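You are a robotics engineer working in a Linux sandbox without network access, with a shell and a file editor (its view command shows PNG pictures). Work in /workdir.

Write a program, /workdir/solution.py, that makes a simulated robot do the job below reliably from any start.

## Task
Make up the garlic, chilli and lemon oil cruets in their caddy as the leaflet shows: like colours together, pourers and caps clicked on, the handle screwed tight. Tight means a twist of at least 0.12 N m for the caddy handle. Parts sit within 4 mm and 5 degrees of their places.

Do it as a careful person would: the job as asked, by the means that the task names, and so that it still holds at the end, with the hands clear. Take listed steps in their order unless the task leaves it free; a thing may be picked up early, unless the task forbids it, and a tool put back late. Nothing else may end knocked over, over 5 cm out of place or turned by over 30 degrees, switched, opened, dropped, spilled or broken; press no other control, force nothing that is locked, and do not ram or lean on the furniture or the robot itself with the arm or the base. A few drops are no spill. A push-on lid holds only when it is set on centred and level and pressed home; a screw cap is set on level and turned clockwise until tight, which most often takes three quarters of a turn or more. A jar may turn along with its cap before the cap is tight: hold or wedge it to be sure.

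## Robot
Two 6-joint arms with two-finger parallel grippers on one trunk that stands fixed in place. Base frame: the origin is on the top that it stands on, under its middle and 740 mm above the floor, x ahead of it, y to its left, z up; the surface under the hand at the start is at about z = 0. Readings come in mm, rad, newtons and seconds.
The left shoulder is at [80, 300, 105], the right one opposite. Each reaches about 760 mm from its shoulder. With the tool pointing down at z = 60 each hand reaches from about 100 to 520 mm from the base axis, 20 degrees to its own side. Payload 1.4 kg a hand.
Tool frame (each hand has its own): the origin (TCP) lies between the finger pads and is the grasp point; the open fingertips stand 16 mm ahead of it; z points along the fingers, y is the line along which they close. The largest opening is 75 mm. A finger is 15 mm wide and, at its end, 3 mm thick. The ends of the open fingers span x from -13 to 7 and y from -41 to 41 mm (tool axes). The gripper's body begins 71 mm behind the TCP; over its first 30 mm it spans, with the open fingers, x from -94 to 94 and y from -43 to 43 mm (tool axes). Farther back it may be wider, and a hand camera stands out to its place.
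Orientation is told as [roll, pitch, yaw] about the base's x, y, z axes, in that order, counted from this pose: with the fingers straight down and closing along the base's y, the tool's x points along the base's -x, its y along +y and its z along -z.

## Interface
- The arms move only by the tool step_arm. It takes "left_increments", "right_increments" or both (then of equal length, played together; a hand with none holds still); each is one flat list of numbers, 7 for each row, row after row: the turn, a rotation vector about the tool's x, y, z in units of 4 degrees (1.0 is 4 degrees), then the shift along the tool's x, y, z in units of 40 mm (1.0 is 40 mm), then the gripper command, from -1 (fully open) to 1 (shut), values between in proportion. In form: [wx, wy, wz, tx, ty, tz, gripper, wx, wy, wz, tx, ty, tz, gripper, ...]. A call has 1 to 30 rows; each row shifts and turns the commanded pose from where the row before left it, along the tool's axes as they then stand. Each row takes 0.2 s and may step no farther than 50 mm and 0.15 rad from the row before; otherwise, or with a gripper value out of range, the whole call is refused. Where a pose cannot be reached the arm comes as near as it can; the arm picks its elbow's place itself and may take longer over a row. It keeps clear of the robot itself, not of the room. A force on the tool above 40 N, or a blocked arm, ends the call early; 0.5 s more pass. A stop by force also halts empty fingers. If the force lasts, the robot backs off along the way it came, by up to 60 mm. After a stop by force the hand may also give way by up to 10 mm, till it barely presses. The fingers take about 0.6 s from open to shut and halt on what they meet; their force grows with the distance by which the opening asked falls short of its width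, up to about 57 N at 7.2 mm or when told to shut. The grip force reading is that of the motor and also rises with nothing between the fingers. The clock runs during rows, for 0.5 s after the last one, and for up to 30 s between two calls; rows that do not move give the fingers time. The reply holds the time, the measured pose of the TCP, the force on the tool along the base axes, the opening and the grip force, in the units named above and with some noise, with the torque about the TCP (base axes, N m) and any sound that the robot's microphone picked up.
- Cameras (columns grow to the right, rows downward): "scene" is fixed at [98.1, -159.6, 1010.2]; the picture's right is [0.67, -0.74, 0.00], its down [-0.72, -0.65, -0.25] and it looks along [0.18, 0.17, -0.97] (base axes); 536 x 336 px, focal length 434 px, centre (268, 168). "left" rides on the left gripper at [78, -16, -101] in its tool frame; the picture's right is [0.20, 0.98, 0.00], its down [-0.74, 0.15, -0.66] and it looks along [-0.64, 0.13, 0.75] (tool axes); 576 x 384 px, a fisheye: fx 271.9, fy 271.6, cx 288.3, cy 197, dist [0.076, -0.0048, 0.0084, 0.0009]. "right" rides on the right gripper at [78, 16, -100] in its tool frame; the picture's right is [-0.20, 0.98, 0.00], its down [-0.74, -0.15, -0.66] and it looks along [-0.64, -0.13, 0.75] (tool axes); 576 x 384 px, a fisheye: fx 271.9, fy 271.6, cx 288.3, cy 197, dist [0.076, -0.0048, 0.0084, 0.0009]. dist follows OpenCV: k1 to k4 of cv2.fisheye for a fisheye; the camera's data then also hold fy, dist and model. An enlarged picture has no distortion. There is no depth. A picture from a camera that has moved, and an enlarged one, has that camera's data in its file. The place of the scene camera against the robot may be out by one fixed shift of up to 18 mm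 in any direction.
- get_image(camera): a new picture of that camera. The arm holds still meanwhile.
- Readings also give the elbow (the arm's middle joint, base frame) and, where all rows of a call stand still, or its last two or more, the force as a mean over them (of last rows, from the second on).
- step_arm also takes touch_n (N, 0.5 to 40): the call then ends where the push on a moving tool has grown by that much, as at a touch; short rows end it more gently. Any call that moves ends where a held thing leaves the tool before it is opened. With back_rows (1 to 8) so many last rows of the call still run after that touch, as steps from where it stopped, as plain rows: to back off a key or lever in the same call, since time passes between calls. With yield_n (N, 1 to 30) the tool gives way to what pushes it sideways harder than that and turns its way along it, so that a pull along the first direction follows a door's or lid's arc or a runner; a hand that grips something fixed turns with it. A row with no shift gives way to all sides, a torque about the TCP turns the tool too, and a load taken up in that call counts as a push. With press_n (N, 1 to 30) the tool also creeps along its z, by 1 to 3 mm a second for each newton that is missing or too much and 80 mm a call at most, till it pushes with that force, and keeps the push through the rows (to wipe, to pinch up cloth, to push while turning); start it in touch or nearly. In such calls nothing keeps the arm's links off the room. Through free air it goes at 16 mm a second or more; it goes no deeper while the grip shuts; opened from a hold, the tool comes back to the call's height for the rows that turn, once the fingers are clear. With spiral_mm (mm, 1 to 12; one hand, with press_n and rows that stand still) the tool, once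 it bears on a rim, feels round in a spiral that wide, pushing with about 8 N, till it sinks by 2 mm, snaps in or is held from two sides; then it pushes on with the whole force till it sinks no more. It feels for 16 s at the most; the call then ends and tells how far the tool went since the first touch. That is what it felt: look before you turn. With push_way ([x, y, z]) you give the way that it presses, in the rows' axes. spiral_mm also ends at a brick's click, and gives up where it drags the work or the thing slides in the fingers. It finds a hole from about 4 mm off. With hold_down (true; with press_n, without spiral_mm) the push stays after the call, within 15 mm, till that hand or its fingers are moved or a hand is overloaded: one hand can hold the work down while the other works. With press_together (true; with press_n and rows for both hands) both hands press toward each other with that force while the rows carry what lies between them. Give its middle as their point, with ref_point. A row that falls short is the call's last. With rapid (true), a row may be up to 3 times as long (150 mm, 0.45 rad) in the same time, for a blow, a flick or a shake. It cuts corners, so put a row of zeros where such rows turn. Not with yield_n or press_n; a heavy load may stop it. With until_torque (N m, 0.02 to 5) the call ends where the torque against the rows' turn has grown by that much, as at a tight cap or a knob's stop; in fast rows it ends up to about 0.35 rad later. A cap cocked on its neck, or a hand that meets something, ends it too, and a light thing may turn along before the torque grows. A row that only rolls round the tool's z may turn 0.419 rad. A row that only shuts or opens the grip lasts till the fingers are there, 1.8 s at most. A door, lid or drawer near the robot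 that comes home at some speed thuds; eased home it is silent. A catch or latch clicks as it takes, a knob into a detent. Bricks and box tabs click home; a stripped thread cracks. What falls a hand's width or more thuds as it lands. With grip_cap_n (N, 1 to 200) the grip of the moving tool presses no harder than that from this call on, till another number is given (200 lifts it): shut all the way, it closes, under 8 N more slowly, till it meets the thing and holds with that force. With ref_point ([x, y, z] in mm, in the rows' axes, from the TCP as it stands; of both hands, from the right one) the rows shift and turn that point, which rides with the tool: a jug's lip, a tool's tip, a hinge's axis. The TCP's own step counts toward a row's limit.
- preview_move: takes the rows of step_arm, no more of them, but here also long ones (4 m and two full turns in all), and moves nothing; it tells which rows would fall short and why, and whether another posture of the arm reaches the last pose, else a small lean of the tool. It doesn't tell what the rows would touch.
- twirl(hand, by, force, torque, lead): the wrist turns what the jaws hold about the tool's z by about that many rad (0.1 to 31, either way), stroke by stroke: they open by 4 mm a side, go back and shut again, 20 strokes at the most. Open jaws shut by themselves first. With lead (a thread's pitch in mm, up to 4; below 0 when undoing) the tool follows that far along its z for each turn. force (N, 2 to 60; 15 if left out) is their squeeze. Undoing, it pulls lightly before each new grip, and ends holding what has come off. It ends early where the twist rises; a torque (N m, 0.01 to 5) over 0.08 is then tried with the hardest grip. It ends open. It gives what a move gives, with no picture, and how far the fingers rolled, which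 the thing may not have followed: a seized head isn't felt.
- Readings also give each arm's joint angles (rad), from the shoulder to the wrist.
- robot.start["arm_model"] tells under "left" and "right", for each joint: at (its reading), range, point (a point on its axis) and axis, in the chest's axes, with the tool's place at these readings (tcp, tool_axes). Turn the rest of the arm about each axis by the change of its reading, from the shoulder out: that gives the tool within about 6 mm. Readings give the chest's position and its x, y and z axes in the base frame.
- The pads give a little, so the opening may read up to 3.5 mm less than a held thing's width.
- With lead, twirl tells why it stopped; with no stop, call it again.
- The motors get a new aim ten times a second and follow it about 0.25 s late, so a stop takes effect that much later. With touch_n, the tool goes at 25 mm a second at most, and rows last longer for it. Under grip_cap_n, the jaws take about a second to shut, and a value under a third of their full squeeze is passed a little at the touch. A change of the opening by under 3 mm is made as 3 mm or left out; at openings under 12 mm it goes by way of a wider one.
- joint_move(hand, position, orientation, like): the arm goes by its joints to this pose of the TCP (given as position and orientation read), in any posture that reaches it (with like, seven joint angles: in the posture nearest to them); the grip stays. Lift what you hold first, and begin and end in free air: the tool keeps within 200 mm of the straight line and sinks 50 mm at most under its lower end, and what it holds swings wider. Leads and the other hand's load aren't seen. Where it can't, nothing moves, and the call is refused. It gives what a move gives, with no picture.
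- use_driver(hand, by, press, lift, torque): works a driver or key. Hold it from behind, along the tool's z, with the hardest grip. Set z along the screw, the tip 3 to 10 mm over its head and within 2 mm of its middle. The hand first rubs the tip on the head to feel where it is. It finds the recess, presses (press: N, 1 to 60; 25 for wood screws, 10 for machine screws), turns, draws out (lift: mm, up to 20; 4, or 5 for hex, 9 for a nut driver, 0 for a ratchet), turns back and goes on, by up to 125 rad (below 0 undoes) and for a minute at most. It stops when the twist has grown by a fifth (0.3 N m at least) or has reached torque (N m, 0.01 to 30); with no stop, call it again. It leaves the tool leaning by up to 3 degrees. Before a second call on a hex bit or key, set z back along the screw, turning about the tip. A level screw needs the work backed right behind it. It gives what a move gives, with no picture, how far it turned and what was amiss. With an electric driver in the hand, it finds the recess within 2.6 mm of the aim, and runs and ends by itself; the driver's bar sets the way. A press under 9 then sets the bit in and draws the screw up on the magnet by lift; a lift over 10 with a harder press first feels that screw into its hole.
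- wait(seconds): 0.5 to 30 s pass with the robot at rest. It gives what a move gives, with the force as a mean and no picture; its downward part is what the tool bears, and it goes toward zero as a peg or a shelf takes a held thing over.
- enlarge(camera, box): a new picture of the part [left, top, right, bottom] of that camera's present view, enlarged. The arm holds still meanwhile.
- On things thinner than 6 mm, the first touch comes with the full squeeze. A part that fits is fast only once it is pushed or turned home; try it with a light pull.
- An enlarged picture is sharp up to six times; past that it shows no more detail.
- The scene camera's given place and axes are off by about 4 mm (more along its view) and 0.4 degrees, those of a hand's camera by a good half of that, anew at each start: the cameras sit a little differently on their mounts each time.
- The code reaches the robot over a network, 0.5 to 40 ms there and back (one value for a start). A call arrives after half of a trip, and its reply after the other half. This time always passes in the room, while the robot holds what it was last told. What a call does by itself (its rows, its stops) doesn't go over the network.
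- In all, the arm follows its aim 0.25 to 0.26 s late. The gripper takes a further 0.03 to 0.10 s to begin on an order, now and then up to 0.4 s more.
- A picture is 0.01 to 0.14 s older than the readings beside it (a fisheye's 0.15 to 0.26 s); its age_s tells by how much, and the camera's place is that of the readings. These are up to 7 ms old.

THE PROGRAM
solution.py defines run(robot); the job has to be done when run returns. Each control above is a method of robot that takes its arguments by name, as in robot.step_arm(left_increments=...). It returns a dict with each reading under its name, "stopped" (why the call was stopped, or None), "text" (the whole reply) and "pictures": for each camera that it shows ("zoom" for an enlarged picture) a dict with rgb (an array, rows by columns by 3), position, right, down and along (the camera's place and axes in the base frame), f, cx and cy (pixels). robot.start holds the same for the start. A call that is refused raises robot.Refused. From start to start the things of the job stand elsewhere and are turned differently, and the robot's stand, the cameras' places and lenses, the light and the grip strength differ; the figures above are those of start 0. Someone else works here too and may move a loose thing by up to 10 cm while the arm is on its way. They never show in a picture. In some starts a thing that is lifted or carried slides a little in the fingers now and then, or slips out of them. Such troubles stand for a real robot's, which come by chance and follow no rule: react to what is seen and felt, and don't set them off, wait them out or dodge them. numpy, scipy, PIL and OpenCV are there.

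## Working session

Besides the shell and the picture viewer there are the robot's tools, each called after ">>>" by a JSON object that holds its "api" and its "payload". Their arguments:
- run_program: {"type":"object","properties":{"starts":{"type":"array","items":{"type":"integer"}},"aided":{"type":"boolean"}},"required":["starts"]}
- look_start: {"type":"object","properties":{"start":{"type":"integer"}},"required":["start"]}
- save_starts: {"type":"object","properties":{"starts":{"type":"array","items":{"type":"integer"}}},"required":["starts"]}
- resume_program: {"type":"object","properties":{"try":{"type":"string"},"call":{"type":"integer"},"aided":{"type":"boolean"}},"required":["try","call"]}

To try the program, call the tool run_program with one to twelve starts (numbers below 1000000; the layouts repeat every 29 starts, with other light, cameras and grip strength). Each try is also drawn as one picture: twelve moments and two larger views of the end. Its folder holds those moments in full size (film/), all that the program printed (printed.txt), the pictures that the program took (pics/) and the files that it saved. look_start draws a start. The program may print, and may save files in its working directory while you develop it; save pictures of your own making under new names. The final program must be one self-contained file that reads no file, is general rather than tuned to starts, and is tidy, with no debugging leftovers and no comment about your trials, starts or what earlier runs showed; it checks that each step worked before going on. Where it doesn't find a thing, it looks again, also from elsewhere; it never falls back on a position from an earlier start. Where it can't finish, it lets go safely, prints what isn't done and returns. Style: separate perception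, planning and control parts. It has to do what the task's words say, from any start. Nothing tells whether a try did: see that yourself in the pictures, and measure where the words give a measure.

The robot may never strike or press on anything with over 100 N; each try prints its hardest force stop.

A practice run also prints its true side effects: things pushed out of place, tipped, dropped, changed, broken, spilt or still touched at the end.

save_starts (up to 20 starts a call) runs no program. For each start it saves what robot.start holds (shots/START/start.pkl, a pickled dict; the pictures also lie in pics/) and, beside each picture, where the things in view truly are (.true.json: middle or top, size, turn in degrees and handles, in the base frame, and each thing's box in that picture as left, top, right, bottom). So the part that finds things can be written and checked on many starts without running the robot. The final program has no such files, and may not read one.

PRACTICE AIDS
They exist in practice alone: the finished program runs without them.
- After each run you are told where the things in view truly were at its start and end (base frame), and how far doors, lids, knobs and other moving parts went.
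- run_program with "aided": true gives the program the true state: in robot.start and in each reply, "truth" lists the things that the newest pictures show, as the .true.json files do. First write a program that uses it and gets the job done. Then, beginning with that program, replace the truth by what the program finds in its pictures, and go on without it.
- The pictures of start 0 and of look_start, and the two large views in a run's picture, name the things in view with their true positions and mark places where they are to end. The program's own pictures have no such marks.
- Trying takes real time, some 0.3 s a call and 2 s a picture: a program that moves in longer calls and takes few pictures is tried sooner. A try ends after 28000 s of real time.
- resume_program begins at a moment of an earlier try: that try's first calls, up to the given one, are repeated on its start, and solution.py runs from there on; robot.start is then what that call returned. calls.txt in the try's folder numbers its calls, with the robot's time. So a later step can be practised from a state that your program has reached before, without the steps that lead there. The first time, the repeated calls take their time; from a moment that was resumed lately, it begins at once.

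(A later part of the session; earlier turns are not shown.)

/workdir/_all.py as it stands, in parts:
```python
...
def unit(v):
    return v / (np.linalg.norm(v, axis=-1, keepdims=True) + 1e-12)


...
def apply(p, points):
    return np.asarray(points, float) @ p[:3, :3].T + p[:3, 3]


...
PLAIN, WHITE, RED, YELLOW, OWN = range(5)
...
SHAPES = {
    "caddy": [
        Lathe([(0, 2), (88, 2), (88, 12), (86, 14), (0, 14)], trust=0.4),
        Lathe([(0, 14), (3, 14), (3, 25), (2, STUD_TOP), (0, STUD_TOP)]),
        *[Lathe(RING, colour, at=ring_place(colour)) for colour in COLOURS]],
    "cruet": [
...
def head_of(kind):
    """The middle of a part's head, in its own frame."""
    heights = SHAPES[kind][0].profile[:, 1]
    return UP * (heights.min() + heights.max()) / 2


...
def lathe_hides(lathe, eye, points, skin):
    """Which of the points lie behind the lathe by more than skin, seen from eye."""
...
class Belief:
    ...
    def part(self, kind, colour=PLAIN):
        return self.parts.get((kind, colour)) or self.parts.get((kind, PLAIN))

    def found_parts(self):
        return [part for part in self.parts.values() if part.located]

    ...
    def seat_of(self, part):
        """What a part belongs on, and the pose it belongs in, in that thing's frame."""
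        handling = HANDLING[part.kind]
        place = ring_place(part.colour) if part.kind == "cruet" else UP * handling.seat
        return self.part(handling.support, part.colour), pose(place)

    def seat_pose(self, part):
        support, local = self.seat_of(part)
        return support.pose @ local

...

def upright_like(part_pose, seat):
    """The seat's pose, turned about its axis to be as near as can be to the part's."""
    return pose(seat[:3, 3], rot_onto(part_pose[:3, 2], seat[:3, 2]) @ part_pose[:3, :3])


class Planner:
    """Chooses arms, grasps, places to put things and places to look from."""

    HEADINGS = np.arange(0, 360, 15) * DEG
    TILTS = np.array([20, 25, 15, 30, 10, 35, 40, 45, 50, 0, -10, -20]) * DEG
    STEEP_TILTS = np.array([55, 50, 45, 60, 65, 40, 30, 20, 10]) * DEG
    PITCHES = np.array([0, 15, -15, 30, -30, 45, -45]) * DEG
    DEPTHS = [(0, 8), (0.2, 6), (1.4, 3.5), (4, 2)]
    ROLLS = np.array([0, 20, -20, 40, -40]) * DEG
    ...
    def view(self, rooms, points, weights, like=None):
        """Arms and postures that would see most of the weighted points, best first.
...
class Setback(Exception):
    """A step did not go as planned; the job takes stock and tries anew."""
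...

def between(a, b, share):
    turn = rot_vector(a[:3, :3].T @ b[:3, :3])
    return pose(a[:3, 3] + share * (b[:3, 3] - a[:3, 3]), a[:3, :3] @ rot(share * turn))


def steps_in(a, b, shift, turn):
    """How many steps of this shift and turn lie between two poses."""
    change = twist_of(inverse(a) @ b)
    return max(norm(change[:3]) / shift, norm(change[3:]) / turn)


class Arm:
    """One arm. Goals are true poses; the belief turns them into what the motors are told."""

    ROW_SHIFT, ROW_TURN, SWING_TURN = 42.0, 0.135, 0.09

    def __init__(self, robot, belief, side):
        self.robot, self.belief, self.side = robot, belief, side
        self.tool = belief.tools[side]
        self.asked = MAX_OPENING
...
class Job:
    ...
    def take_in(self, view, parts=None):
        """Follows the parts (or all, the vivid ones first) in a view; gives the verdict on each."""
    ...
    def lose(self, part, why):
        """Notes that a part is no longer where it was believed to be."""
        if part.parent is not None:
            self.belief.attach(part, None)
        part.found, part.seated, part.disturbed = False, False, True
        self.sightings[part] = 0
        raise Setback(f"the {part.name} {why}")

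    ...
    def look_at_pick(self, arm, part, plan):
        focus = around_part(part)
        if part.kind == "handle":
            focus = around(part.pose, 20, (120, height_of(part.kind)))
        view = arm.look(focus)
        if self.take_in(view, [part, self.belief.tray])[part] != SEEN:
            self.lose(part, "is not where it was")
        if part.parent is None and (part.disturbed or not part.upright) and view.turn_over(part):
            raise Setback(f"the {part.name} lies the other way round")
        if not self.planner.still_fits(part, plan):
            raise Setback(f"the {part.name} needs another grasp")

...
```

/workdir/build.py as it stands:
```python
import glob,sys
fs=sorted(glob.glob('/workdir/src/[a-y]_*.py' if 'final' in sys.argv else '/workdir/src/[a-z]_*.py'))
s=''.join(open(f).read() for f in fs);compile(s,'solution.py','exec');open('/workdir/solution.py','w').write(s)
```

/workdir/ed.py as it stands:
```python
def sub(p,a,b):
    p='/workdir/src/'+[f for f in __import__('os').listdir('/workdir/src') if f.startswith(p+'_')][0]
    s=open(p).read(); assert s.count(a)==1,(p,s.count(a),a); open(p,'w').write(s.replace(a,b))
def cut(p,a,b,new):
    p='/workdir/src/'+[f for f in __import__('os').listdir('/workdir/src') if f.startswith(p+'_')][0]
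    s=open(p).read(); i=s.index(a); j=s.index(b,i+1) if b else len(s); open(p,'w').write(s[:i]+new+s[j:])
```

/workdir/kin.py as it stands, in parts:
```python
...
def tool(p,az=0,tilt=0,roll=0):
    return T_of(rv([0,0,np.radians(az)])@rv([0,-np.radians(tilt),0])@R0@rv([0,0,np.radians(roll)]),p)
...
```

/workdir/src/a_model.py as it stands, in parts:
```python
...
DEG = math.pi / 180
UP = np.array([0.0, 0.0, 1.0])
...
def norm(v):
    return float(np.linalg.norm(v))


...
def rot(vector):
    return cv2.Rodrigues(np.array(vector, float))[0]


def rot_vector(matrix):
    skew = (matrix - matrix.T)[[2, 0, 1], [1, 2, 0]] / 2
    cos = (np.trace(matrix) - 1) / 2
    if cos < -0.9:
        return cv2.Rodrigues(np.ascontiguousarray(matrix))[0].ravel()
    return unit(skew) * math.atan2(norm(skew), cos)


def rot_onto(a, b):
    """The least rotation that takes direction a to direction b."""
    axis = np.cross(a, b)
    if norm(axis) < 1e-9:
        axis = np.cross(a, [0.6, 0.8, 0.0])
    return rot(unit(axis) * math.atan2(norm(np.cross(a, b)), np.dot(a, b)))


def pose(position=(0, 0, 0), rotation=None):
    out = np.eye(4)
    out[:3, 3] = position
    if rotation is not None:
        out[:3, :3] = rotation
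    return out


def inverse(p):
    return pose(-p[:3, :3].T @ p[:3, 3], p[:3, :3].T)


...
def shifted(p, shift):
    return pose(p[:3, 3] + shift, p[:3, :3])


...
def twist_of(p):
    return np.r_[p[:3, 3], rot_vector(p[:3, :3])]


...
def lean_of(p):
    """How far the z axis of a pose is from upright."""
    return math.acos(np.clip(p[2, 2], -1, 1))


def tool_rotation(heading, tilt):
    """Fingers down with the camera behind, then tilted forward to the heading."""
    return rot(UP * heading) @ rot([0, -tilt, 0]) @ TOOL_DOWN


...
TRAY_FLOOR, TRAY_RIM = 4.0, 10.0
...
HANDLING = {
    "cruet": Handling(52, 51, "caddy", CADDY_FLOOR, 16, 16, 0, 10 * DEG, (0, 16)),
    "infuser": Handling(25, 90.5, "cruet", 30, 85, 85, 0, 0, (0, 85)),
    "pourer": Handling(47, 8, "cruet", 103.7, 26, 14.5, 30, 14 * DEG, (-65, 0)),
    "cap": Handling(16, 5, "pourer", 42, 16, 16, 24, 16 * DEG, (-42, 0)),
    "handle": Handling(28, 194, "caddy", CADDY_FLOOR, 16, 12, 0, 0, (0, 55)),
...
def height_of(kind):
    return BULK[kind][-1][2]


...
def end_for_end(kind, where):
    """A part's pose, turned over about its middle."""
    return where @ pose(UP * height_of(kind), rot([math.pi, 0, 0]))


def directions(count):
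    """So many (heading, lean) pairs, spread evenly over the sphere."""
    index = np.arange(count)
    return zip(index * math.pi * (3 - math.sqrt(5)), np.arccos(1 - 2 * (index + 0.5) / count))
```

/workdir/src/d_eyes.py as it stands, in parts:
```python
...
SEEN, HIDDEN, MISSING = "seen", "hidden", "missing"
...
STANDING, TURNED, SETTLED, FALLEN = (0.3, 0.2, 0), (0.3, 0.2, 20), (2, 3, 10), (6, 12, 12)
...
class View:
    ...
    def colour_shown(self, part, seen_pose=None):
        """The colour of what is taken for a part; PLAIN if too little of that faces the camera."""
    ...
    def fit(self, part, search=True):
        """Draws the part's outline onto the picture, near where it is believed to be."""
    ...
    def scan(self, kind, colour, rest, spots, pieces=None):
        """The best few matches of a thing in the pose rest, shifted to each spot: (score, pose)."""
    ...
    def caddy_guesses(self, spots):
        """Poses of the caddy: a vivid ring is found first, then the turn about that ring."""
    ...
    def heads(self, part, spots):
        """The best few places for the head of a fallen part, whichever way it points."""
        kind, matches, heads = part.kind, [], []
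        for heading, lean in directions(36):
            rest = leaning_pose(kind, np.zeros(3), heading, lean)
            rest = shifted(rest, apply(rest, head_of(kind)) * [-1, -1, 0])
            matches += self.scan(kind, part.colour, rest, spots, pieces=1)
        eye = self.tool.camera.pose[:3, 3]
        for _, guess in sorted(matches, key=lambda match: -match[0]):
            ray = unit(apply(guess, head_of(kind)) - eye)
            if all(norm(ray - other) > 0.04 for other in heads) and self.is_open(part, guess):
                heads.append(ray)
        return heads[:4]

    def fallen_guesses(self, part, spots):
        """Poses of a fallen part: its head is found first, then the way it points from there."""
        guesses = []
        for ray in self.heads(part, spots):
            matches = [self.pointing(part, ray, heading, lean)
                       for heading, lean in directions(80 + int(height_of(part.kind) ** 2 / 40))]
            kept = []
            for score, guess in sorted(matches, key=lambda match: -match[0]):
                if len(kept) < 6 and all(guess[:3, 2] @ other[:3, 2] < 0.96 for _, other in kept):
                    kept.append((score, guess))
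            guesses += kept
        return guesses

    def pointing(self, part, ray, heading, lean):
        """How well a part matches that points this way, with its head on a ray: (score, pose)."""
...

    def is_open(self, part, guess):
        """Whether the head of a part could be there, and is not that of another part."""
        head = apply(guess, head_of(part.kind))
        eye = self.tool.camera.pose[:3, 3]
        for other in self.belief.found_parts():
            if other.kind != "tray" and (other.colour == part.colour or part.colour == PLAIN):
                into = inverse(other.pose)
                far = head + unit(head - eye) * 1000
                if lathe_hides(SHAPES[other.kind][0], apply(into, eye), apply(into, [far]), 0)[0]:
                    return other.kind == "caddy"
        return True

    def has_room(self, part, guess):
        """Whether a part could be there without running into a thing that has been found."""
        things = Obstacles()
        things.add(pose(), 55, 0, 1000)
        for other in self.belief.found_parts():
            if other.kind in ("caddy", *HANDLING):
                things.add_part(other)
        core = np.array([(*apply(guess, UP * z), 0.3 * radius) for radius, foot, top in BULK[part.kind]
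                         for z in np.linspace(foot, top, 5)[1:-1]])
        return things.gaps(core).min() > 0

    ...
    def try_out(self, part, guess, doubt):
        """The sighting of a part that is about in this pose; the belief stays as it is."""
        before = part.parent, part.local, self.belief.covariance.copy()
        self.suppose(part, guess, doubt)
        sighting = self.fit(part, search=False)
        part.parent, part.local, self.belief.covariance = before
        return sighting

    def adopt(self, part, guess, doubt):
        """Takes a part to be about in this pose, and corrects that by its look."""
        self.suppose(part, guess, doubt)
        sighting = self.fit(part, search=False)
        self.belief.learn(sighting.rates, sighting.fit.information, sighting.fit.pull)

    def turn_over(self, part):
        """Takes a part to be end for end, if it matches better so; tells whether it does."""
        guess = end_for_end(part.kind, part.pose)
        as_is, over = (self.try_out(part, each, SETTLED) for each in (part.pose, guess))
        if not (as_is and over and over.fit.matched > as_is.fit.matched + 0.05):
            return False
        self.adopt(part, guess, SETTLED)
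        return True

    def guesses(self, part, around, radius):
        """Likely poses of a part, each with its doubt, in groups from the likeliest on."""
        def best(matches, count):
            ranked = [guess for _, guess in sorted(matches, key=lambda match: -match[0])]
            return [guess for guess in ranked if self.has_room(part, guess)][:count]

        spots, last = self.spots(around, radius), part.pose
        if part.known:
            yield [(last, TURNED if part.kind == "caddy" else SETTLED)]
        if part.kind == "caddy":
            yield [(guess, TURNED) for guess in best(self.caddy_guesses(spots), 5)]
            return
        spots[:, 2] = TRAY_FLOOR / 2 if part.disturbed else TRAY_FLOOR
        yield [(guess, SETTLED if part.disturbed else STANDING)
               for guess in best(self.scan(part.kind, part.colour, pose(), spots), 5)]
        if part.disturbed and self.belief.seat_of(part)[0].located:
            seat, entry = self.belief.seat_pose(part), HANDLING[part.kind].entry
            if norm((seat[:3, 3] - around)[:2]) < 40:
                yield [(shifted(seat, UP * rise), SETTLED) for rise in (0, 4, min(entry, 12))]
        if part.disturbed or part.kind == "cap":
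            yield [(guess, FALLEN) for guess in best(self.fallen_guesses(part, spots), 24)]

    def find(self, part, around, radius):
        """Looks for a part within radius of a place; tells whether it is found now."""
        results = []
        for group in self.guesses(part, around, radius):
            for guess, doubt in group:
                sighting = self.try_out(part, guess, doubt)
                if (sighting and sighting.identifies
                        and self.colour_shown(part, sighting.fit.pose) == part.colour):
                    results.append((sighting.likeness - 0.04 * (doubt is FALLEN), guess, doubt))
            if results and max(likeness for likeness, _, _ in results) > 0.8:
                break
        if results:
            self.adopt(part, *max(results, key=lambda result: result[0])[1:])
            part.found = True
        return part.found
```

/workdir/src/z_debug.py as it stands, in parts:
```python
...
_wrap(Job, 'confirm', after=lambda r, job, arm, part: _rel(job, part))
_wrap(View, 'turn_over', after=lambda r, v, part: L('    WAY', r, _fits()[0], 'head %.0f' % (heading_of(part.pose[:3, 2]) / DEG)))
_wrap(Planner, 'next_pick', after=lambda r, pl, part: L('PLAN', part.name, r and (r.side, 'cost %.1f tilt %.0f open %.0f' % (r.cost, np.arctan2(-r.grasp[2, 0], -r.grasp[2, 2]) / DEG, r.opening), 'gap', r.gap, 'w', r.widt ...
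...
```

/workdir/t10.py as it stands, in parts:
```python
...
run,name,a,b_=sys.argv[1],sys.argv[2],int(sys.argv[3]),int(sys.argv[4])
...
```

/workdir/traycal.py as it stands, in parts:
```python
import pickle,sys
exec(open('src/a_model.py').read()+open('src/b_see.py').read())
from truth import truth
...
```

```bash
cd /workdir && sed -n 84,116p runs/025_start6/log.txt | cut -c1-170
```

```text
     red infuser seen m0.72 t0.8 s0 v1.00 b0.4; d [ 0.02 -0.14 -0.1 ] at [393.1 -31.2  53.4] lean 0.0 true [390. -30.  54.] 0
     red cruet seen m0.76 t0.6 s0 v0.89 b1.2; d [ 0.4  -0.27  0.05] at [373.3 327.2  61.5] lean 0.0 true [371. 326.  62.] 0
     red cap seen m0.97 t1.0 s0 v1.00 b0.3; d [ 0.11 -0.04 -0.23] at [ 248.1 -107.    15.1] lean 0.0 true [ 246. -105.   15.] 0
     yellow cap seen m0.83 t0.9 s0 v1.00 b0.6; d [-0.23  0.29  0.12] at [ 271.9 -263.8    8.6] lean 73.6 true [ 270. -263.    7.] 90
     white pourer seen m0.86 t1.2 s0 v1.00 b0.2; d [-0.06  0.03  0.08] at [ 313.8 -107.1   33. ] lean 0.1 true [ 312. -105.   33.] 0
     white infuser seen m0.61 t1.2 s0 v0.33 b0.4; m0.66 t1.3 s0 v0.35 b4.6; d [-0.12  0.05  0.04] at [ 393.1 -182.8   53.5] lean 0.0 true [ 390. -180.   54.] 0
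     white cruet seen m0.82 t1.0 s2 v0.28 b0.5; d [-0.58 -0.66 -0.21] at [262.  338.9  61.6] lean 0.0 true [259. 337.  62.] 0
     white cap missing m0.40 t1.6 s1 v1.00 b1.8; m0.62 t1.6 s1 v1.00 b4.8; d [0. 0. 0.] at [245.5 -41.1  13.4] lean 152.5 true [246. -35.  15.] 0
    FIND white cap True - m0.82 t1.4 s0 v1.00 b0.0; m0.82 t1.4 s0 v1.00 b0.0; (array([247.5, -35.7,  15. ]), 'lean 0')
#20 step l n=16 t=91.0 p=[232.7, 381.2, 299.0] F=[0.8, -1.4, -0.9] M=[-0.01, 0.0, 0.0] w=74.9   
#21 step r n=16 t=94.8 p=[186.2, -148.0, 181.2] F=[0.3, -0.2, 1.2] M=[-0.01, -0.03, -0.02] w=74.9   
#22 PIC 9 {'camera': 'right'}
     red pourer seen m0.93 t0.9 s2 v1.00 b44.8; d [  1.75 -19.61 -11.35] at [ 315.3 -184.5   32.9] lean 0.0 true [ 312. -183.   33.] 0
     yellow pourer seen m0.91 t0.8 s3 v1.00 b3.1; d [-6.65 -0.01 -1.59] at [316.3 -26.3  33.1] lean 0.0 true [312. -27.  33.] 0
     red infuser seen m0.75 t0.8 s1 v1.00 b0.7; d [ 0.76 -0.17 -1.35] at [395.9 -28.4  53.3] lean 0.0 true [390. -30.  54.] 0
     yellow infuser seen m0.64 t0.8 s0 v0.33 b0.5; m0.72 t0.8 s0 v0.34 b4.8; d [ 0.19 -0.01 -0.37] at [ 397.3 -103.5   53.4] lean 0.0 true [ 390. -105.   54.] 0
     red cruet seen m0.70 t0.6 s2 v0.40 b2.4; m0.73 t0.6 s1 v0.40 b4.6; d [-0.01 -0.    1.99] at [372.9 332.1  61.5] lean 0.0 true [371. 326.  62.] 0
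     yellow cruet seen m0.65 t0.8 s2 v0.74 b0.9; m0.66 t0.8 s1 v0.74 b4.4; d [-0.64 -0.26  1.47] at [290.7 438.9  61.6] lean 0.0 true [290. 432.  62.] 0
     red cap seen m0.98 t1.0 s2 v1.00 b0.4; d [-0.54  0.38  0.52] at [ 255.8 -103.5   15.3] lean 0.0 true [ 246. -105.   15.] 0
     yellow cap seen m0.54 t1.0 s3 v1.00 b0.9; m0.68 t0.9 s4 v1.00 b4.7; d [ 0.32 -0.85 -0.41] at [ 283.2 -260.8    9.2] lean 77.6 true [ 270. -263.    7.] 90
     white pourer seen m0.89 t1.3 s0 v1.00 b0.3; d [-0.1   0.03  0.  ] at [ 322.4 -102.2   33.1] lean 0.1 true [ 312. -105.   33.] 0
     white infuser seen m0.59 t1.5 s0 v0.75 b0.5; m0.64 t1.4 s0 v0.73 b4.8; d [ 0.08  0.25 -0.22] at [ 403.6 -176.4   53.6] lean 0.0 true [ 390. -180.   54.] 0
     white cruet seen m0.80 t1.1 s1 v1.00 b0.5; d [-0.32 -0.09  0.5 ] at [261.1 342.8  61.6] lean 0.0 true [259. 337.  62.] 0
     white cap seen m0.85 t1.6 s0 v1.00 b0.5; d [ 0.12 -0.1  -0.1 ] at [255.1 -32.6  15. ] lean 0.0 true [246. -35.  15.] 0
     handle seen m0.61 t1.0 s0 v0.22 b0.7; m0.69 t1.0 s0 v0.27 b4.6; d [-0.13  0.   -0.04] at [396.1 431.8 114. ] lean 0.3 true [395. 423. 114.] 0
#23 step r n=11 t=100.4 p=[241.2, -353.8, 133.2] F=[0.4, 0.5, 0.5] M=[0.04, 0.01, 0.01] w=74.9   
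#24 PIC 10 {'camera': 'right'}
     red pourer seen m0.88 t0.9 s1 v1.00 b4.5; d [-0.48  3.62  0.28] at [ 326.2 -179.9   32.9] lean 0.0 true [ 312. -183.   33.] 0
     red infuser seen m0.80 t0.8 s3 v0.57 b1.5; d [ 2.52  0.37 -1.99] at [402.6 -21.3  53.2] lean 0.0 true [390. -30.  54.] 0
     yellow infuser seen m0.81 t0.8 s1 v1.00 b0.4; d [ 0.1  -0.33  0.05] at [404.8 -96.8  53.4] lean 0.0 true [ 390. -105.   54.] 0
     yellow cap seen m0.50 t1.0 s3 v1.00 b0.8; m0.71 t1.0 s5 v1.00 b4.7; d [-0.91 -3.53 -0.09] at [ 286.6 -260.4   10.2] lean 80.8 true [ 270. -263.    7.] 90
     white pourer seen m0.87 t1.4 s0 v0.95 b0.3; d [-0.01 -0.23 -0.05] at [325.8 -99.4  33. ] lean 0.1 true [ 312. -105.   33.] 0
     white infuser seen m0.75 t1.8 s0 v0.76 b0.4; d [-0.06  0.    0.04] at [ 407.1 -172.7   53.6] lean 0.0 true [ 390. -180.   54.] 0
```

```bash
cd /workdir && cat > e12.py <<'EOF'
from ed import *
s=open('src/d_eyes.py').read()
s=s[:s.index('    def turn_over')]+'''    def guesses(self, part, around, radius):
        """Likely poses of a part, each with its doubt, in groups from the likeliest on."""
        def best(matches, count):
            ranked = [guess for _, guess in sorted(matches, key=lambda match: -match[0])]
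            return [guess for guess in ranked if self.has_room(part, guess)][:count]

        spots, last = self.spots(around, radius), part.pose
        if part.kind == "caddy":
            yield [(last, TURNED)] * part.known
            yield [(guess, TURNED) for guess in best(self.caddy_guesses(spots), 5)]
            return
        yield [(last, SETTLED), (end_for_end(part.kind, last), SETTLED)] * part.known
        spots[:, 2] = TRAY_FLOOR / 2 if part.disturbed else TRAY_FLOOR
        yield [(guess, SETTLED if part.disturbed else STANDING)
               for guess in best(self.scan(part.kind, part.colour, pose(), spots), 5)]
        if part.disturbed and self.belief.seat_of(part)[0].located:
            seat, entry = self.belief.seat_pose(part), HANDLING[part.kind].entry
            if norm((seat[:3, 3] - around)[:2]) < 40:
                yield [(shifted(seat, UP * rise), SETTLED) for rise in (0, 4, min(entry, 12))]
        if part.disturbed or part.kind == "cap":
            spots[:, 2] = 0
            yield [(guess, FALLEN if part.disturbed else SETTLED)
                   for guess in best(self.fallen_guesses(part, spots), 24)]

    def best_guess(self, part, around, radius):
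        """The likeliest pose of a part within radius of a place: (likeness, pose, doubt) or None.

        A pose in which the part would have to be propped up counts for less.
        """
        best = None
        for group in self.guesses(part, around, radius):
            for guess, doubt in group:
                sighting = self.try_out(part, guess, doubt)
                if (sighting and sighting.identifies
                        and self.colour_shown(part, sighting.fit.pose) == part.colour):
                    propped = math.sin(2 * lean_of(self.tool.camera.pose @ sighting.fit.pose)) ** 2
                    likeness = sighting.likeness - 0.03 * (doubt is FALLEN) - 0.06 * propped
                    if best is None or likeness > best[0]:
                        best = likeness, guess, doubt
            if best and best[0] > 0.82:
                break
        return best

    def find(self, part, around, radius):
        """Looks for a part within radius of a place; tells whether it is found now."""
        best = self.best_guess(part, around, radius)
        if best:
            self.adopt(part, *best[1:])
            part.found = True
        return part.found

    def reconsider(self, part):
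        """Takes a loose part to lie otherwise, if that matches much better; tells whether so."""
        as_is, before = self.try_out(part, part.pose, SETTLED), part.pose
        part.found = False
        best = self.best_guess(part, part.middle, 15 + height_of(part.kind) / 2)
        part.found = True
        if not best or as_is and best[0] < as_is.likeness + 0.05:
            return False
        self.adopt(part, *best[1:])
        return steps_in(before, upright_like(before, part.pose), 6, 15 * DEG) > 1
'''
open('src/d_eyes.py','w').write(s)
sub('d','''        for heading, lean in directions(36):
''','''        for heading, lean in directions(36, not part.disturbed):
''')
sub('d','''            matches = [self.pointing(part, ray, heading, lean)
                       for heading, lean in directions(80 + int(height_of(part.kind) ** 2 / 40))]
''','''            ways = directions(80 + int(height_of(part.kind) ** 2 / 40), not part.disturbed)
            matches = [self.pointing(part, ray, heading, lean) for heading, lean in ways]
''')
s=open('src/a_model.py').read()
s=s[:s.index('def directions')]+'''def directions(count, only_level):
    """(heading, lean) pairs, as dense as if so many were spread evenly over the sphere."""
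    if only_level:
        return [(heading, math.pi / 2) for heading in np.arange(0, 2 * math.pi, 3 / count ** 0.5)]
    index = np.arange(count)
    return zip(index * math.pi * (3 - math.sqrt(5)), np.arccos(1 - 2 * (index + 0.5) / count))
'''
open('src/a_model.py','w').write(s)
# shared geometry goes to the models
cut('f','def between','class Arm','')
cut('e','def upright_like','class Planner','')
sub('a','def tool_rotation','''def between(a, b, share):
    turn = rot_vector(a[:3, :3].T @ b[:3, :3])
    return pose(a[:3, 3] + share * (b[:3, 3] - a[:3, 3]), a[:3, :3] @ rot(share * turn))


def steps_in(a, b, shift, turn):
    """How many steps of this shift and turn lie between two poses."""
    change = twist_of(inverse(a) @ b)
    return max(norm(change[:3]) / shift, norm(change[3:]) / turn)


def spun_like(model, p):
    """The pose p, turned about its z axis to be as near as can be to the model pose."""
    return pose(p[:3, 3], rot_onto(model[:3, 2], p[:3, 2]) @ model[:3, :3])


def tool_rotation''')
for f in 'dg':
    import glob; n=glob.glob(f'src/{f}_*.py')[0]; t=open(n).read().replace('upright_like','spun_like'); open(n,'w').write(t)
cut('g','        if self.take_in(view, [part, self.belief.tray])','        if not self.planner.still_fits','''        verdict = self.take_in(view, [part, self.belief.tray])[part]
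        if part.parent is None and (part.disturbed or not part.upright) and view.reconsider(part):
            raise Setback(f"the {part.name} lies otherwise than it seemed")
        if verdict != SEEN:
            self.lose(part, "is not where it was")
''')
sub('z',"'turn_over'","'reconsider'")
EOF
python3 e12.py; python3 build.py; (python3 t16.py 025_start6 5 > /tmp/o1.txt 2>&1; python3 t16.py 024_start2 5 >> /tmp/o1.txt 2>&1 &) ; python3 t10.py 024_start22 "yellow infuser" 62 67 "[342,-402,0]" 200; sleep 15; cat /tmp/o1.txt
```

```text
62 True 8s [ 326.6 -368.5   31.7] lean 111 head -158 m0.71 t0.79 v0.94
63 True 9s [ 327.4 -370.9   30.4] lean 105 head -158 m0.73 t0.94 v0.93
64 True 9s [ 325.8 -367.2   33.4] lean 107 head -151 m0.64 t0.79 v0.92
65 True 8s [ 326.5 -370.    33.6] lean 105 head -157 m0.73 t0.96 v0.73
66 False 8s
67 True 9s [ 328.4 -370.3   20.7] lean 102 head -158 m0.67 t0.78 v0.92
025_start6 1 l 6s wpou:11 rpou:11 ypou:10 winf:15 rinf:13 yinf:14 wcap:6 rcap:7 ycap:12
025_start6 2 l 6s ccad:11 wpou:13 rpou:13 ypou:10 winf:15 rinf:13 yinf:13 wcap:243!! rcap:10 ycap:17
025_start6 3 l 4s ccad:4 wpou:3 rpou:3 ypou:3 winf:4 rinf:3 yinf:4 wcap:3 rcap:3 ycap:5
025_start6 4 l 4s ccad:2 wpou:1 rpou:1 ypou:2 winf:2 rinf:1 yinf:1 wcru:5 rcru:4 ycru:6 wcap:2 rcap:1 hhan:9
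025_start6 5 l 3s wcru:- rcru:- ycru:- hhan:8
024_start2 1 l 8s wpou:8 rpou:8 ypou:9 winf:7 rinf:8 yinf:7 wcap:9 rcap:9 ycap:12
024_start2 2 l 5s ccad:10 wpou:10 rpou:10 ypou:10 winf:10 rinf:- yinf:9 wcap:10 rcap:10 ycap:13
024_start2 3 l 8s ccad:9 wpou:9 rpou:9 ypou:10 winf:9 rinf:10 yinf:11 wcru:10 rcru:11 wcap:302!! rcap:10 ycap:10
024_start2 4 l 8s wpou:10 rpou:10 ypou:9 winf:10 rinf:9 yinf:9 wcru:8 rcru:10 wcap:293!! rcap:284!! hhan:10
024_start2 5 l 8s ccad:8 wpou:9 rpou:10 ypou:9 winf:10 rinf:8 yinf:8 wcru:7 rcru:9 ycru:8 wcap:292!! rcap:9 ycap:13 hhan:14
```

```bash
cd /workdir && cat > e13.py <<'EOF'
from ed import *
cut('d','''        A pose in which the part would have to be''','    def find(','''        A pose counts for less the farther off it is, and if the part would have to be
        propped up in it.
        """
        best = None
        for group in self.guesses(part, around, radius):
            for guess, doubt in group:
                sighting = self.try_out(part, guess, doubt)
                if not (sighting and sighting.identifies
                        and self.colour_shown(part, sighting.fit.pose) == part.colour):
                    continue
                where = self.tool.camera.pose @ sighting.fit.pose
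                off = norm((apply(where, UP * height_of(part.kind) / 2) - around)[:2])
                likeness = (sighting.likeness - 0.03 * (doubt is FALLEN)
                            - 0.06 * math.sin(2 * lean_of(where)) ** 2
                            - 0.1 * (off / max(radius, 150)) ** 2)
                if best is None or likeness > best[0]:
                    best = likeness, guess, doubt
            if best and best[0] > 0.82:
                break
        return best

''')
sub('d','''            return [guess for guess in ranked if self.has_room(part, guess)][:count]''','''            return [guess for guess in ranked
                    if self.has_room(part, guess) and self.is_open(part, guess)][:count]''')
cut('d','    def is_open','    def has_room','''    def is_open(self, part, guess):
        """Whether what is seen at the head of a part in this pose is not the head of another."""
        eye = self.tool.camera.pose[:3, 3]
        far = eye + unit(apply(guess, head_of(part.kind)) - eye) * 2000
        for other in self.belief.found_parts():
            if other.kind in HANDLING and part.colour == other.colour:
                into = inverse(other.pose)
                if lathe_hides(SHAPES[other.kind][0], apply(into, eye), apply(into, [far]), 0)[0]:
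                    return False
        return True

''')
sub('d','if other.kind in HANDLING and part.colour == other.colour:','if other.kind in HANDLING and other.colour == part.colour != PLAIN:')
EOF
python3 e13.py; python3 build.py; python3 t16.py 024_start2 5
```

```text
024_start2 1 l 9s wpou:8 rpou:8 ypou:9 winf:7 rinf:8 yinf:7 wcap:9 rcap:9 ycap:12
024_start2 2 l 6s ccad:10 wpou:10 rpou:10 ypou:10 winf:10 rinf:- yinf:9 wcap:10 rcap:10 ycap:13
024_start2 3 l 8s ccad:9 wpou:9 rpou:9 ypou:10 winf:9 rinf:10 yinf:11 wcru:10 rcru:11 wcap:302!! rcap:10 ycap:10
024_start2 4 l 6s wpou:10 rpou:10 ypou:9 winf:10 rinf:9 yinf:9 wcru:8 rcru:10 wcap:293!! rcap:284!! hhan:10
024_start2 5 l 8s ccad:8 wpou:9 rpou:10 ypou:9 winf:10 rinf:8 yinf:8 wcru:7 rcru:9 ycru:8 wcap:292!! rcap:9 ycap:13 hhan:14
```

>>> {"api": "run_program", "payload": {"starts": [3,6], "aided": true}}

```text
start 3: the program ran to its end; ended at 485 s after 347 calls; force stops 0; side effects: none; picture: runs/026_start3/film.png
truly, at the start (base frame, mm): cruet caddy middle [336.0, 141.0, 15.0], turned -76.0 degrees; garlic oil cruet middle [258.0, 337.0, 62.0], turned -90.0 degrees; garlic infuser middle [390.0, -180.0, 54.0], turned -90.0 degrees; chilli oil cruet middle [370.0, 337.0, 62.0], turned -90.0 degrees; chilli infuser middle [390.0, -30.0, 54.0], turned -90.0 degrees; lemon oil cruet middle [280.0, 435.0, 62.0], turned -90.0 degrees; lemon infuser middle [390.0, -105.0, 54.0], turned -90.0 degrees; white pourer middle [312.0, -105.0, 33.0], turned -90.0 degrees; white spout cap middle [246.0, -35.0, 15.0], turned -90.0 degrees; red pourer middle [312.0, -183.0, 33.0], turned -90.0 degrees; red spout cap middle [246.0, -105.0, 15.0], turned -90.0 degrees; yellow pourer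 middle [312.0, -27.0, 33.0], turned -90.0 degrees; yellow spout cap middle [223.0, -180.0, 12.0], turned -144.0 degrees; caddy handle middle [385.0, 435.0, 114.0], turned -90.0 degrees; cruet tray middle [320.0, 385.0, 13.0], turned -90.0 degrees; leaflet middle [583.0, -192.0, 133.0], turned -93.0 degrees
truly, at the end (base frame, mm): cruet caddy middle [336.0, 141.0, 15.0], turned -76.0 degrees; garlic oil cruet middle [387.0, 153.0, 72.0], turned -136.0 degrees; garlic infuser middle [168.0, 89.0, 16.0], turned -119.0 degrees; chilli oil cruet middle [300.0, 178.0, 72.0], turned -119.0 degrees; chilli infuser middle [390.0, -30.0, 54.0], turned -90.0 degrees; lemon oil cruet middle [321.0, 91.0, 72.0], turned -151.0 degrees; lemon infuser middle [390.0, -105.0, 54.0], turned -90.0 degrees; white pourer middle [310.0, -105.0, 33.0], turned -90.0 degrees; white spout cap middle [246.0, -35.0, 15.0], turned -90.0 degrees; red pourer middle [312.0, -183.0, 33.0], turned -90.0 degrees; red spout cap middle [246.0, -105.0, 15.0], turned -90.0 degrees; yellow pourer middle [312.0, -27.0, 33.0], turned -90.0 degrees; yellow spout cap middle [222.0, -183.0, 11.0], turned -107.0 degrees; caddy handle middle [385.0, 435.0, 114.0], turned -90.0 degrees; cruet tray middle [320.0, 385.0, 13.0], turned -90.0 degrees; dishcloth middle [114.0, -603.0, 13.0], its own corners [[255.0, -570.0, 1.0], [194.0, -715.0, 1.0], [-2.0, -598.0, 1.0], [50.0, -442.0, 1.0]], 41% lying open
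Trying again: test drop of the red cruet
Trying again: the red cruet slipped out of the fingers
Trying again: test drop of the white infuser
Trying again: the white infuser slipped out of the fingers
Trying again: the fingers did not close on the white infuser
Trying again: the fingers did not close on the white infuser
Trying again: the fingers did not close on the white infuser
Trying again: the fingers did not close on the white infuser
Trying again: the fingers did not close on the white infuser
Trying again: the fingers did not close on the white infuser
Trying again: the fingers did not close on the white infuser
Stopped, since the white infuser will not go to its place. Not done: white infuser, red infuser, yellow infuser, white pourer, red pourer, yellow pourer, white cap, red cap, yellow cap, handle
calls 347 pics 84 cpu 108

start 6: the program ran to its end; ended at 810 s after 434 calls; force stops 0; side effects: none; picture: runs/026_start6/film.png
truly, at the start (base frame, mm): cruet caddy middle [301.0, 136.0, 15.0], turned 179.0 degrees; garlic oil cruet middle [259.0, 337.0, 62.0], turned -95.0 degrees; garlic infuser middle [390.0, -180.0, 54.0], turned -90.0 degrees; chilli oil cruet middle [371.0, 326.0, 62.0], turned -95.0 degrees; chilli infuser middle [390.0, -30.0, 54.0], turned -90.0 degrees; lemon oil cruet middle [290.0, 432.0, 62.0], turned -95.0 degrees; lemon infuser middle [390.0, -105.0, 54.0], turned -90.0 degrees; white pourer middle [312.0, -105.0, 33.0], turned -90.0 degrees; white spout cap middle [246.0, -35.0, 15.0], turned -90.0 degrees; red pourer middle [312.0, -183.0, 33.0], turned -90.0 degrees; red spout cap middle [246.0, -105.0, 15.0], turned -90.0 degrees; yellow pourer middle [312.0, -27.0, 33.0], turned -90.0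 degrees; yellow spout cap middle [270.0, -263.0, 7.0], turned -102.0 degrees; caddy handle middle [395.0, 423.0, 114.0], turned -95.0 degrees; cruet tray middle [326.0, 379.0, 13.0], turned -95.0 degrees; leaflet middle [582.0, -182.0, 133.0], turned -83.0 degrees
truly, at the end (base frame, mm): cruet caddy middle [301.0, 136.0, 15.0], turned 179.0 degrees; garlic oil cruet middle [300.0, 84.0, 72.0], turned -156.0 degrees; garlic infuser middle [300.0, 84.0, 94.0], turned -32.0 degrees; chilli oil cruet middle [347.0, 161.0, 72.0], turned 75.0 degrees; chilli infuser middle [348.0, 160.0, 94.0], turned -178.0 degrees; lemon oil cruet middle [256.0, 163.0, 72.0], turned -155.0 degrees; lemon infuser middle [257.0, 162.0, 94.0], turned 121.0 degrees; white pourer middle [139.0, -179.0, 29.0], turned -9.0 degrees; white spout cap middle [246.0, -35.0, 15.0], turned -90.0 degrees; red pourer middle [312.0, -183.0, 33.0], turned -90.0 degrees; red spout cap middle [246.0, -105.0, 15.0], turned -90.0 degrees; yellow pourer middle [310.0, -25.0, 33.0], turned -90.0 degrees; yellow spout cap middle [270.0, -263.0, 7.0], turned -102.0 degrees; caddy handle middle [396.0, 422.0, 114.0], turned -89.0 degrees; cruet tray middle [328.0, 377.0, 13.0], turned -94.0 degrees; dishcloth middle [114.0, -603.0, 13.0], its own corners [[255.0, -570.0, 1.0], [194.0, -715.0, 1.0], [-2.0, -598.0, 1.0], [50.0, -442.0, 1.0]], 41% lying open
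Trying again: test drop of the red cruet
Trying again: the red cruet slipped out of the fingers
Trying again: test drop of the white infuser
Trying again: the white infuser slipped out of the fingers
Trying again: test drop of the red infuser
Trying again: the red infuser slipped out of the fingers
Trying again: the fingers did not close on the red infuser
Trying again: test drop of the yellow infuser
Trying again: the yellow infuser slipped out of the fingers
Trying again: test drop of the white pourer
Trying again: the white pourer slipped out of the fingers
Trying again: the right arm did not get through: None
Trying again: the right arm did not get through: None
Trying again: the right arm did not get through: None
Trying again: the right arm did not get through: None
Trying again: the right arm did not get through: None
Trying again: the right arm did not get through: None
Trying again: the right arm did not get through: None
Trying again: the right arm did not get through: None
Stopped, since the white pourer will not go to its place. Not done: white pourer, red pourer, yellow pourer, white cap, red cap, yellow cap, handle
calls 434 pics 115 cpu 251
```

```bash
cd /workdir; cat lg.sh; grep -n "DROP\|PLAN\|PRINT\|FIND.*True" runs/026_start3/log.txt | sed -n '14,60p' | cut -c1-200
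```

```text
#!/bin/bash
# lg.sh run 'from pattern' lines [grep filter]
f=$(ls -d runs/$1* | head -1)/log.txt
sed -n "/$2/,\$p" $f | grep -E "${4:-.}" | sed -E "s/\{'camera': '([lr])[a-z]*', 'box': /\1 /; s/, / /g; s/ +/ /g" | cut -c1-${W:-170} | head -$3
58:    FIND white cruet True m0.45 t0.8 s0 v1.00 b0.0; m0.42 t1.1 s0 v1.00 b0.0; m0.82 t0.8 s0 v1.00 b0.0; (array([264.8, 343.8,  61.5]), 'lean 0')
82:PLAN white cruet ('left', 'cost 0.0 tilt 20 open 68', 'gap', 3.0, 'w', 52, None)
165:PLAN red cruet ('left', 'cost 0.0 tilt 20 open 68', 'gap', 3.0, 'w', 52, None)
192:DROP red cruet from [344. 240.  57.] lean 1
195:PRINT #68 Trying again: test drop of the red cruet
196:PRINT #68 Trying again: the red cruet slipped out of the fingers
222:    FIND red cruet True m0.39 t0.4 s0 v1.00 b0.0; m0.48 t0.4 s0 v1.00 b0.0; m0.64 t0.4 s1 v1.00 b0.0; (array([396.4, 254.8,  31.7]), 'lean 97')
237:PLAN red cruet ('left', 'cost 2.3 tilt 65 open 68', 'gap', 3.0, 'w', 52, None)
310:PLAN yellow cruet ('left', 'cost 0.0 tilt 20 open 68', 'gap', 3.0, 'w', 52, None)
375:PLAN white infuser ('left', 'cost 1.9 tilt 45 open 46', 'gap', 3.0, 'w', 25, None)
402:DROP white infuser from [ 402. -191.   97.] lean 8
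405:PRINT #155 Trying again: test drop of the white infuser
406:PRINT #155 Trying again: the white infuser slipped out of the fingers
429:    FIND white infuser True m0.57 t1.1 s0 v0.81 b0.0; m0.58 t1.1 s0 v0.81 b0.0; m0.74 t1.3 s0 v0.80 b0.0; (array([ 367.6, -146.3,   34.8]), 'lean 109')
444:PLAN white infuser ('right', 'cost 0.9 tilt -109 open 49', 'gap', 3.0, 'w', 28, (8, 'lean 87'))
538:PLAN white infuser ('left', 'cost 1.5 tilt 55 open 46', 'gap', 3.0, 'w', 25, None)
574:PRINT #212 Trying again: the fingers did not close on the white infuser
576:PLAN white infuser ('left', 'cost 1.5 tilt 50 open 46', 'gap', 3.0, 'w', 25, None)
611:PRINT #234 Trying again: the fingers did not close on the white infuser
613:PLAN white infuser ('left', 'cost 1.5 tilt 50 open 46', 'gap', 3.0, 'w', 25, None)
648:PRINT #256 Trying again: the fingers did not close on the white infuser
650:PLAN white infuser ('left', 'cost 1.5 tilt 50 open 46', 'gap', 3.0, 'w', 25, None)
685:PRINT #278 Trying again: the fingers did not close on the white infuser
687:PLAN white infuser ('left', 'cost 1.5 tilt 50 open 46', 'gap', 3.0, 'w', 25, None)
722:PRINT #300 Trying again: the fingers did not close on the white infuser
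724:PLAN white infuser ('left', 'cost 1.5 tilt 50 open 46', 'gap', 3.0, 'w', 25, None)
759:PRINT #322 Trying again: the fingers did not close on the white infuser
761:PLAN white infuser ('left', 'cost 1.5 tilt 50 open 46', 'gap', 3.0, 'w', 25, None)
797:PRINT #345 Trying again: the fingers did not close on the white infuser
798:PRINT #345 Stopped, since the white infuser will not go to its place. Not done: white infuser, red infuser, yellow infuser, white pourer, red pourer, yellow pourer, white cap, red cap, yellow cap,
801:PRINT #347 calls 347 pics 84 cpu 108
```

```bash
cd /workdir && grep -n "DROP\|PLAN\|PRINT\|FIND.*True" runs/026_start6/log.txt | sed -n '14,80p' | cut -c1-200
```

```text
57:    FIND white cruet True m0.45 t0.5 s0 v1.00 b0.0; m0.30 t0.8 s0 v1.00 b0.0; m0.79 t0.6 s0 v1.00 b0.0; (array([261.2, 345. ,  61.5]), 'lean 0')
66:PLAN white cruet ('left', 'cost 0.0 tilt 20 open 68', 'gap', 3.0, 'w', 52, None)
129:PLAN red cruet ('left', 'cost 0.0 tilt 20 open 68', 'gap', 3.0, 'w', 52, None)
156:DROP red cruet from [372. 279.  61.] lean 0
159:PRINT #58 Trying again: test drop of the red cruet
160:PRINT #58 Trying again: the red cruet slipped out of the fingers
196:    FIND red cruet True m0.21 t0.5 s0 v1.00 b0.0; m0.16 t0.5 s0 v1.00 b0.0; m0.81 t0.7 s0 v1.00 b0.0; (array([239.1, 380.9,  30.3]), 'lean 90')
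204:PLAN red cruet ('left', 'cost 7.2 tilt -65 open 68', 'gap', 3.0, 'w', 52, None)
276:PLAN yellow cruet ('left', 'cost 0.0 tilt 20 open 68', 'gap', 3.0, 'w', 52, None)
344:PLAN white infuser ('right', 'cost 1.6 tilt 35 open 46', 'gap', 3.0, 'w', 25, None)
384:DROP white infuser from [ 408. -170.  109.] lean 0
387:PRINT #147 Trying again: test drop of the white infuser
388:PRINT #147 Trying again: the white infuser slipped out of the fingers
400:    FIND white infuser True m0.41 t0.6 s0 v1.00 b0.0; m0.41 t0.7 s1 v1.00 b0.0; m0.80 t1.5 s0 v0.92 b0.0; (array([ 406.9, -170.7,   52.5]), 'lean 1')
409:PLAN white infuser ('right', 'cost 1.6 tilt 35 open 46', 'gap', 3.0, 'w', 25, None)
500:PLAN red infuser ('left', 'cost 1.2 tilt 30 open 46', 'gap', 3.0, 'w', 25, None)
528:DROP red infuser from [403.   5.  52.] lean 0
531:PRINT #209 Trying again: test drop of the red infuser
532:PRINT #209 Trying again: the red infuser slipped out of the fingers
544:    FIND red infuser True m0.61 t0.6 s0 v0.72 b0.0; m0.56 t0.4 s0 v0.80 b0.0; m0.74 t0.8 s0 v0.87 b0.0; (array([422.4,  54.1,  22.7]), 'lean 99')
553:PLAN red infuser ('left', 'cost 0.1 tilt -84 open 49', 'gap', 3.0, 'w', 28, (8, 'lean 87'))
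606:PLAN red infuser ('left', 'cost 1.5 tilt 60 open 46', 'gap', 3.0, 'w', 25, None)
638:PRINT #255 Trying again: the fingers did not close on the red infuser
640:PLAN red infuser ('left', 'cost 1.4 tilt 60 open 46', 'gap', 3.0, 'w', 25, None)
725:PLAN yellow infuser ('left', 'cost 1.3 tilt 30 open 46', 'gap', 3.0, 'w', 25, None)
752:DROP yellow infuser from [383. -69. 119.] lean 7
755:PRINT #313 Trying again: test drop of the yellow infuser
756:PRINT #313 Trying again: the yellow infuser slipped out of the fingers
766:    FIND yellow infuser True m0.35 t0.4 s0 v0.97 b0.0; m0.36 t0.2 s0 v0.86 b0.0; m0.74 t0.9 s0 v0.99 b0.0; (array([336. , -66.8,  21.1]), 'lean 89')
777:PLAN yellow infuser ('right', 'cost 5.8 tilt 45 open 41', 'gap', 3.0, 'w', 25, None)
948:PLAN white pourer ('left', 'cost 0.2 tilt 15 open 63', 'gap', 3.0, 'w', 47, None)
979:DROP white pourer from [335. -51.  90.] lean 0
982:PRINT #395 Trying again: test drop of the white pourer
983:PRINT #395 Trying again: the white pourer slipped out of the fingers
1014:    FIND white pourer True m0.51 t0.4 s1 v0.92 b0.0; m0.57 t0.5 s3 v1.00 b0.0; m0.65 t0.5 s0 v1.00 b0.0; (array([401. , -28.3,  20. ]), 'lean 115')
1036:    FIND white pourer True m0.49 t0.6 s1 v1.00 b0.0; m0.37 t0.6 s1 v1.00 b0.0; m0.87 t1.3 s1 v1.00 b0.0; (array([336.2, -82.1,  25.1]), 'lean 89')
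1049:PLAN white pourer ('right', 'cost 1.1 tilt -50 open 63', 'gap', 3.0, 'w', 47, (4, 'lean 0'))
1087:PRINT #423 Trying again: the right arm did not get through: None
1090:PRINT #424 Trying again: the right arm did not get through: None
1093:PRINT #425 Trying again: the right arm did not get through: None
1096:PRINT #426 Trying again: the right arm did not get through: None
1099:PRINT #427 Trying again: the right arm did not get through: None
1102:PRINT #428 Trying again: the right arm did not get through: None
1105:PRINT #429 Trying again: the right arm did not get through: None
1108:PRINT #430 Trying again: the right arm did not get through: None
1109:PRINT #430 Stopped, since the white pourer will not go to its place. Not done: white pourer, red pourer, yellow pourer, white cap, red cap, yellow cap, handle
1115:PRINT #434 calls 434 pics 115 cpu 251
```

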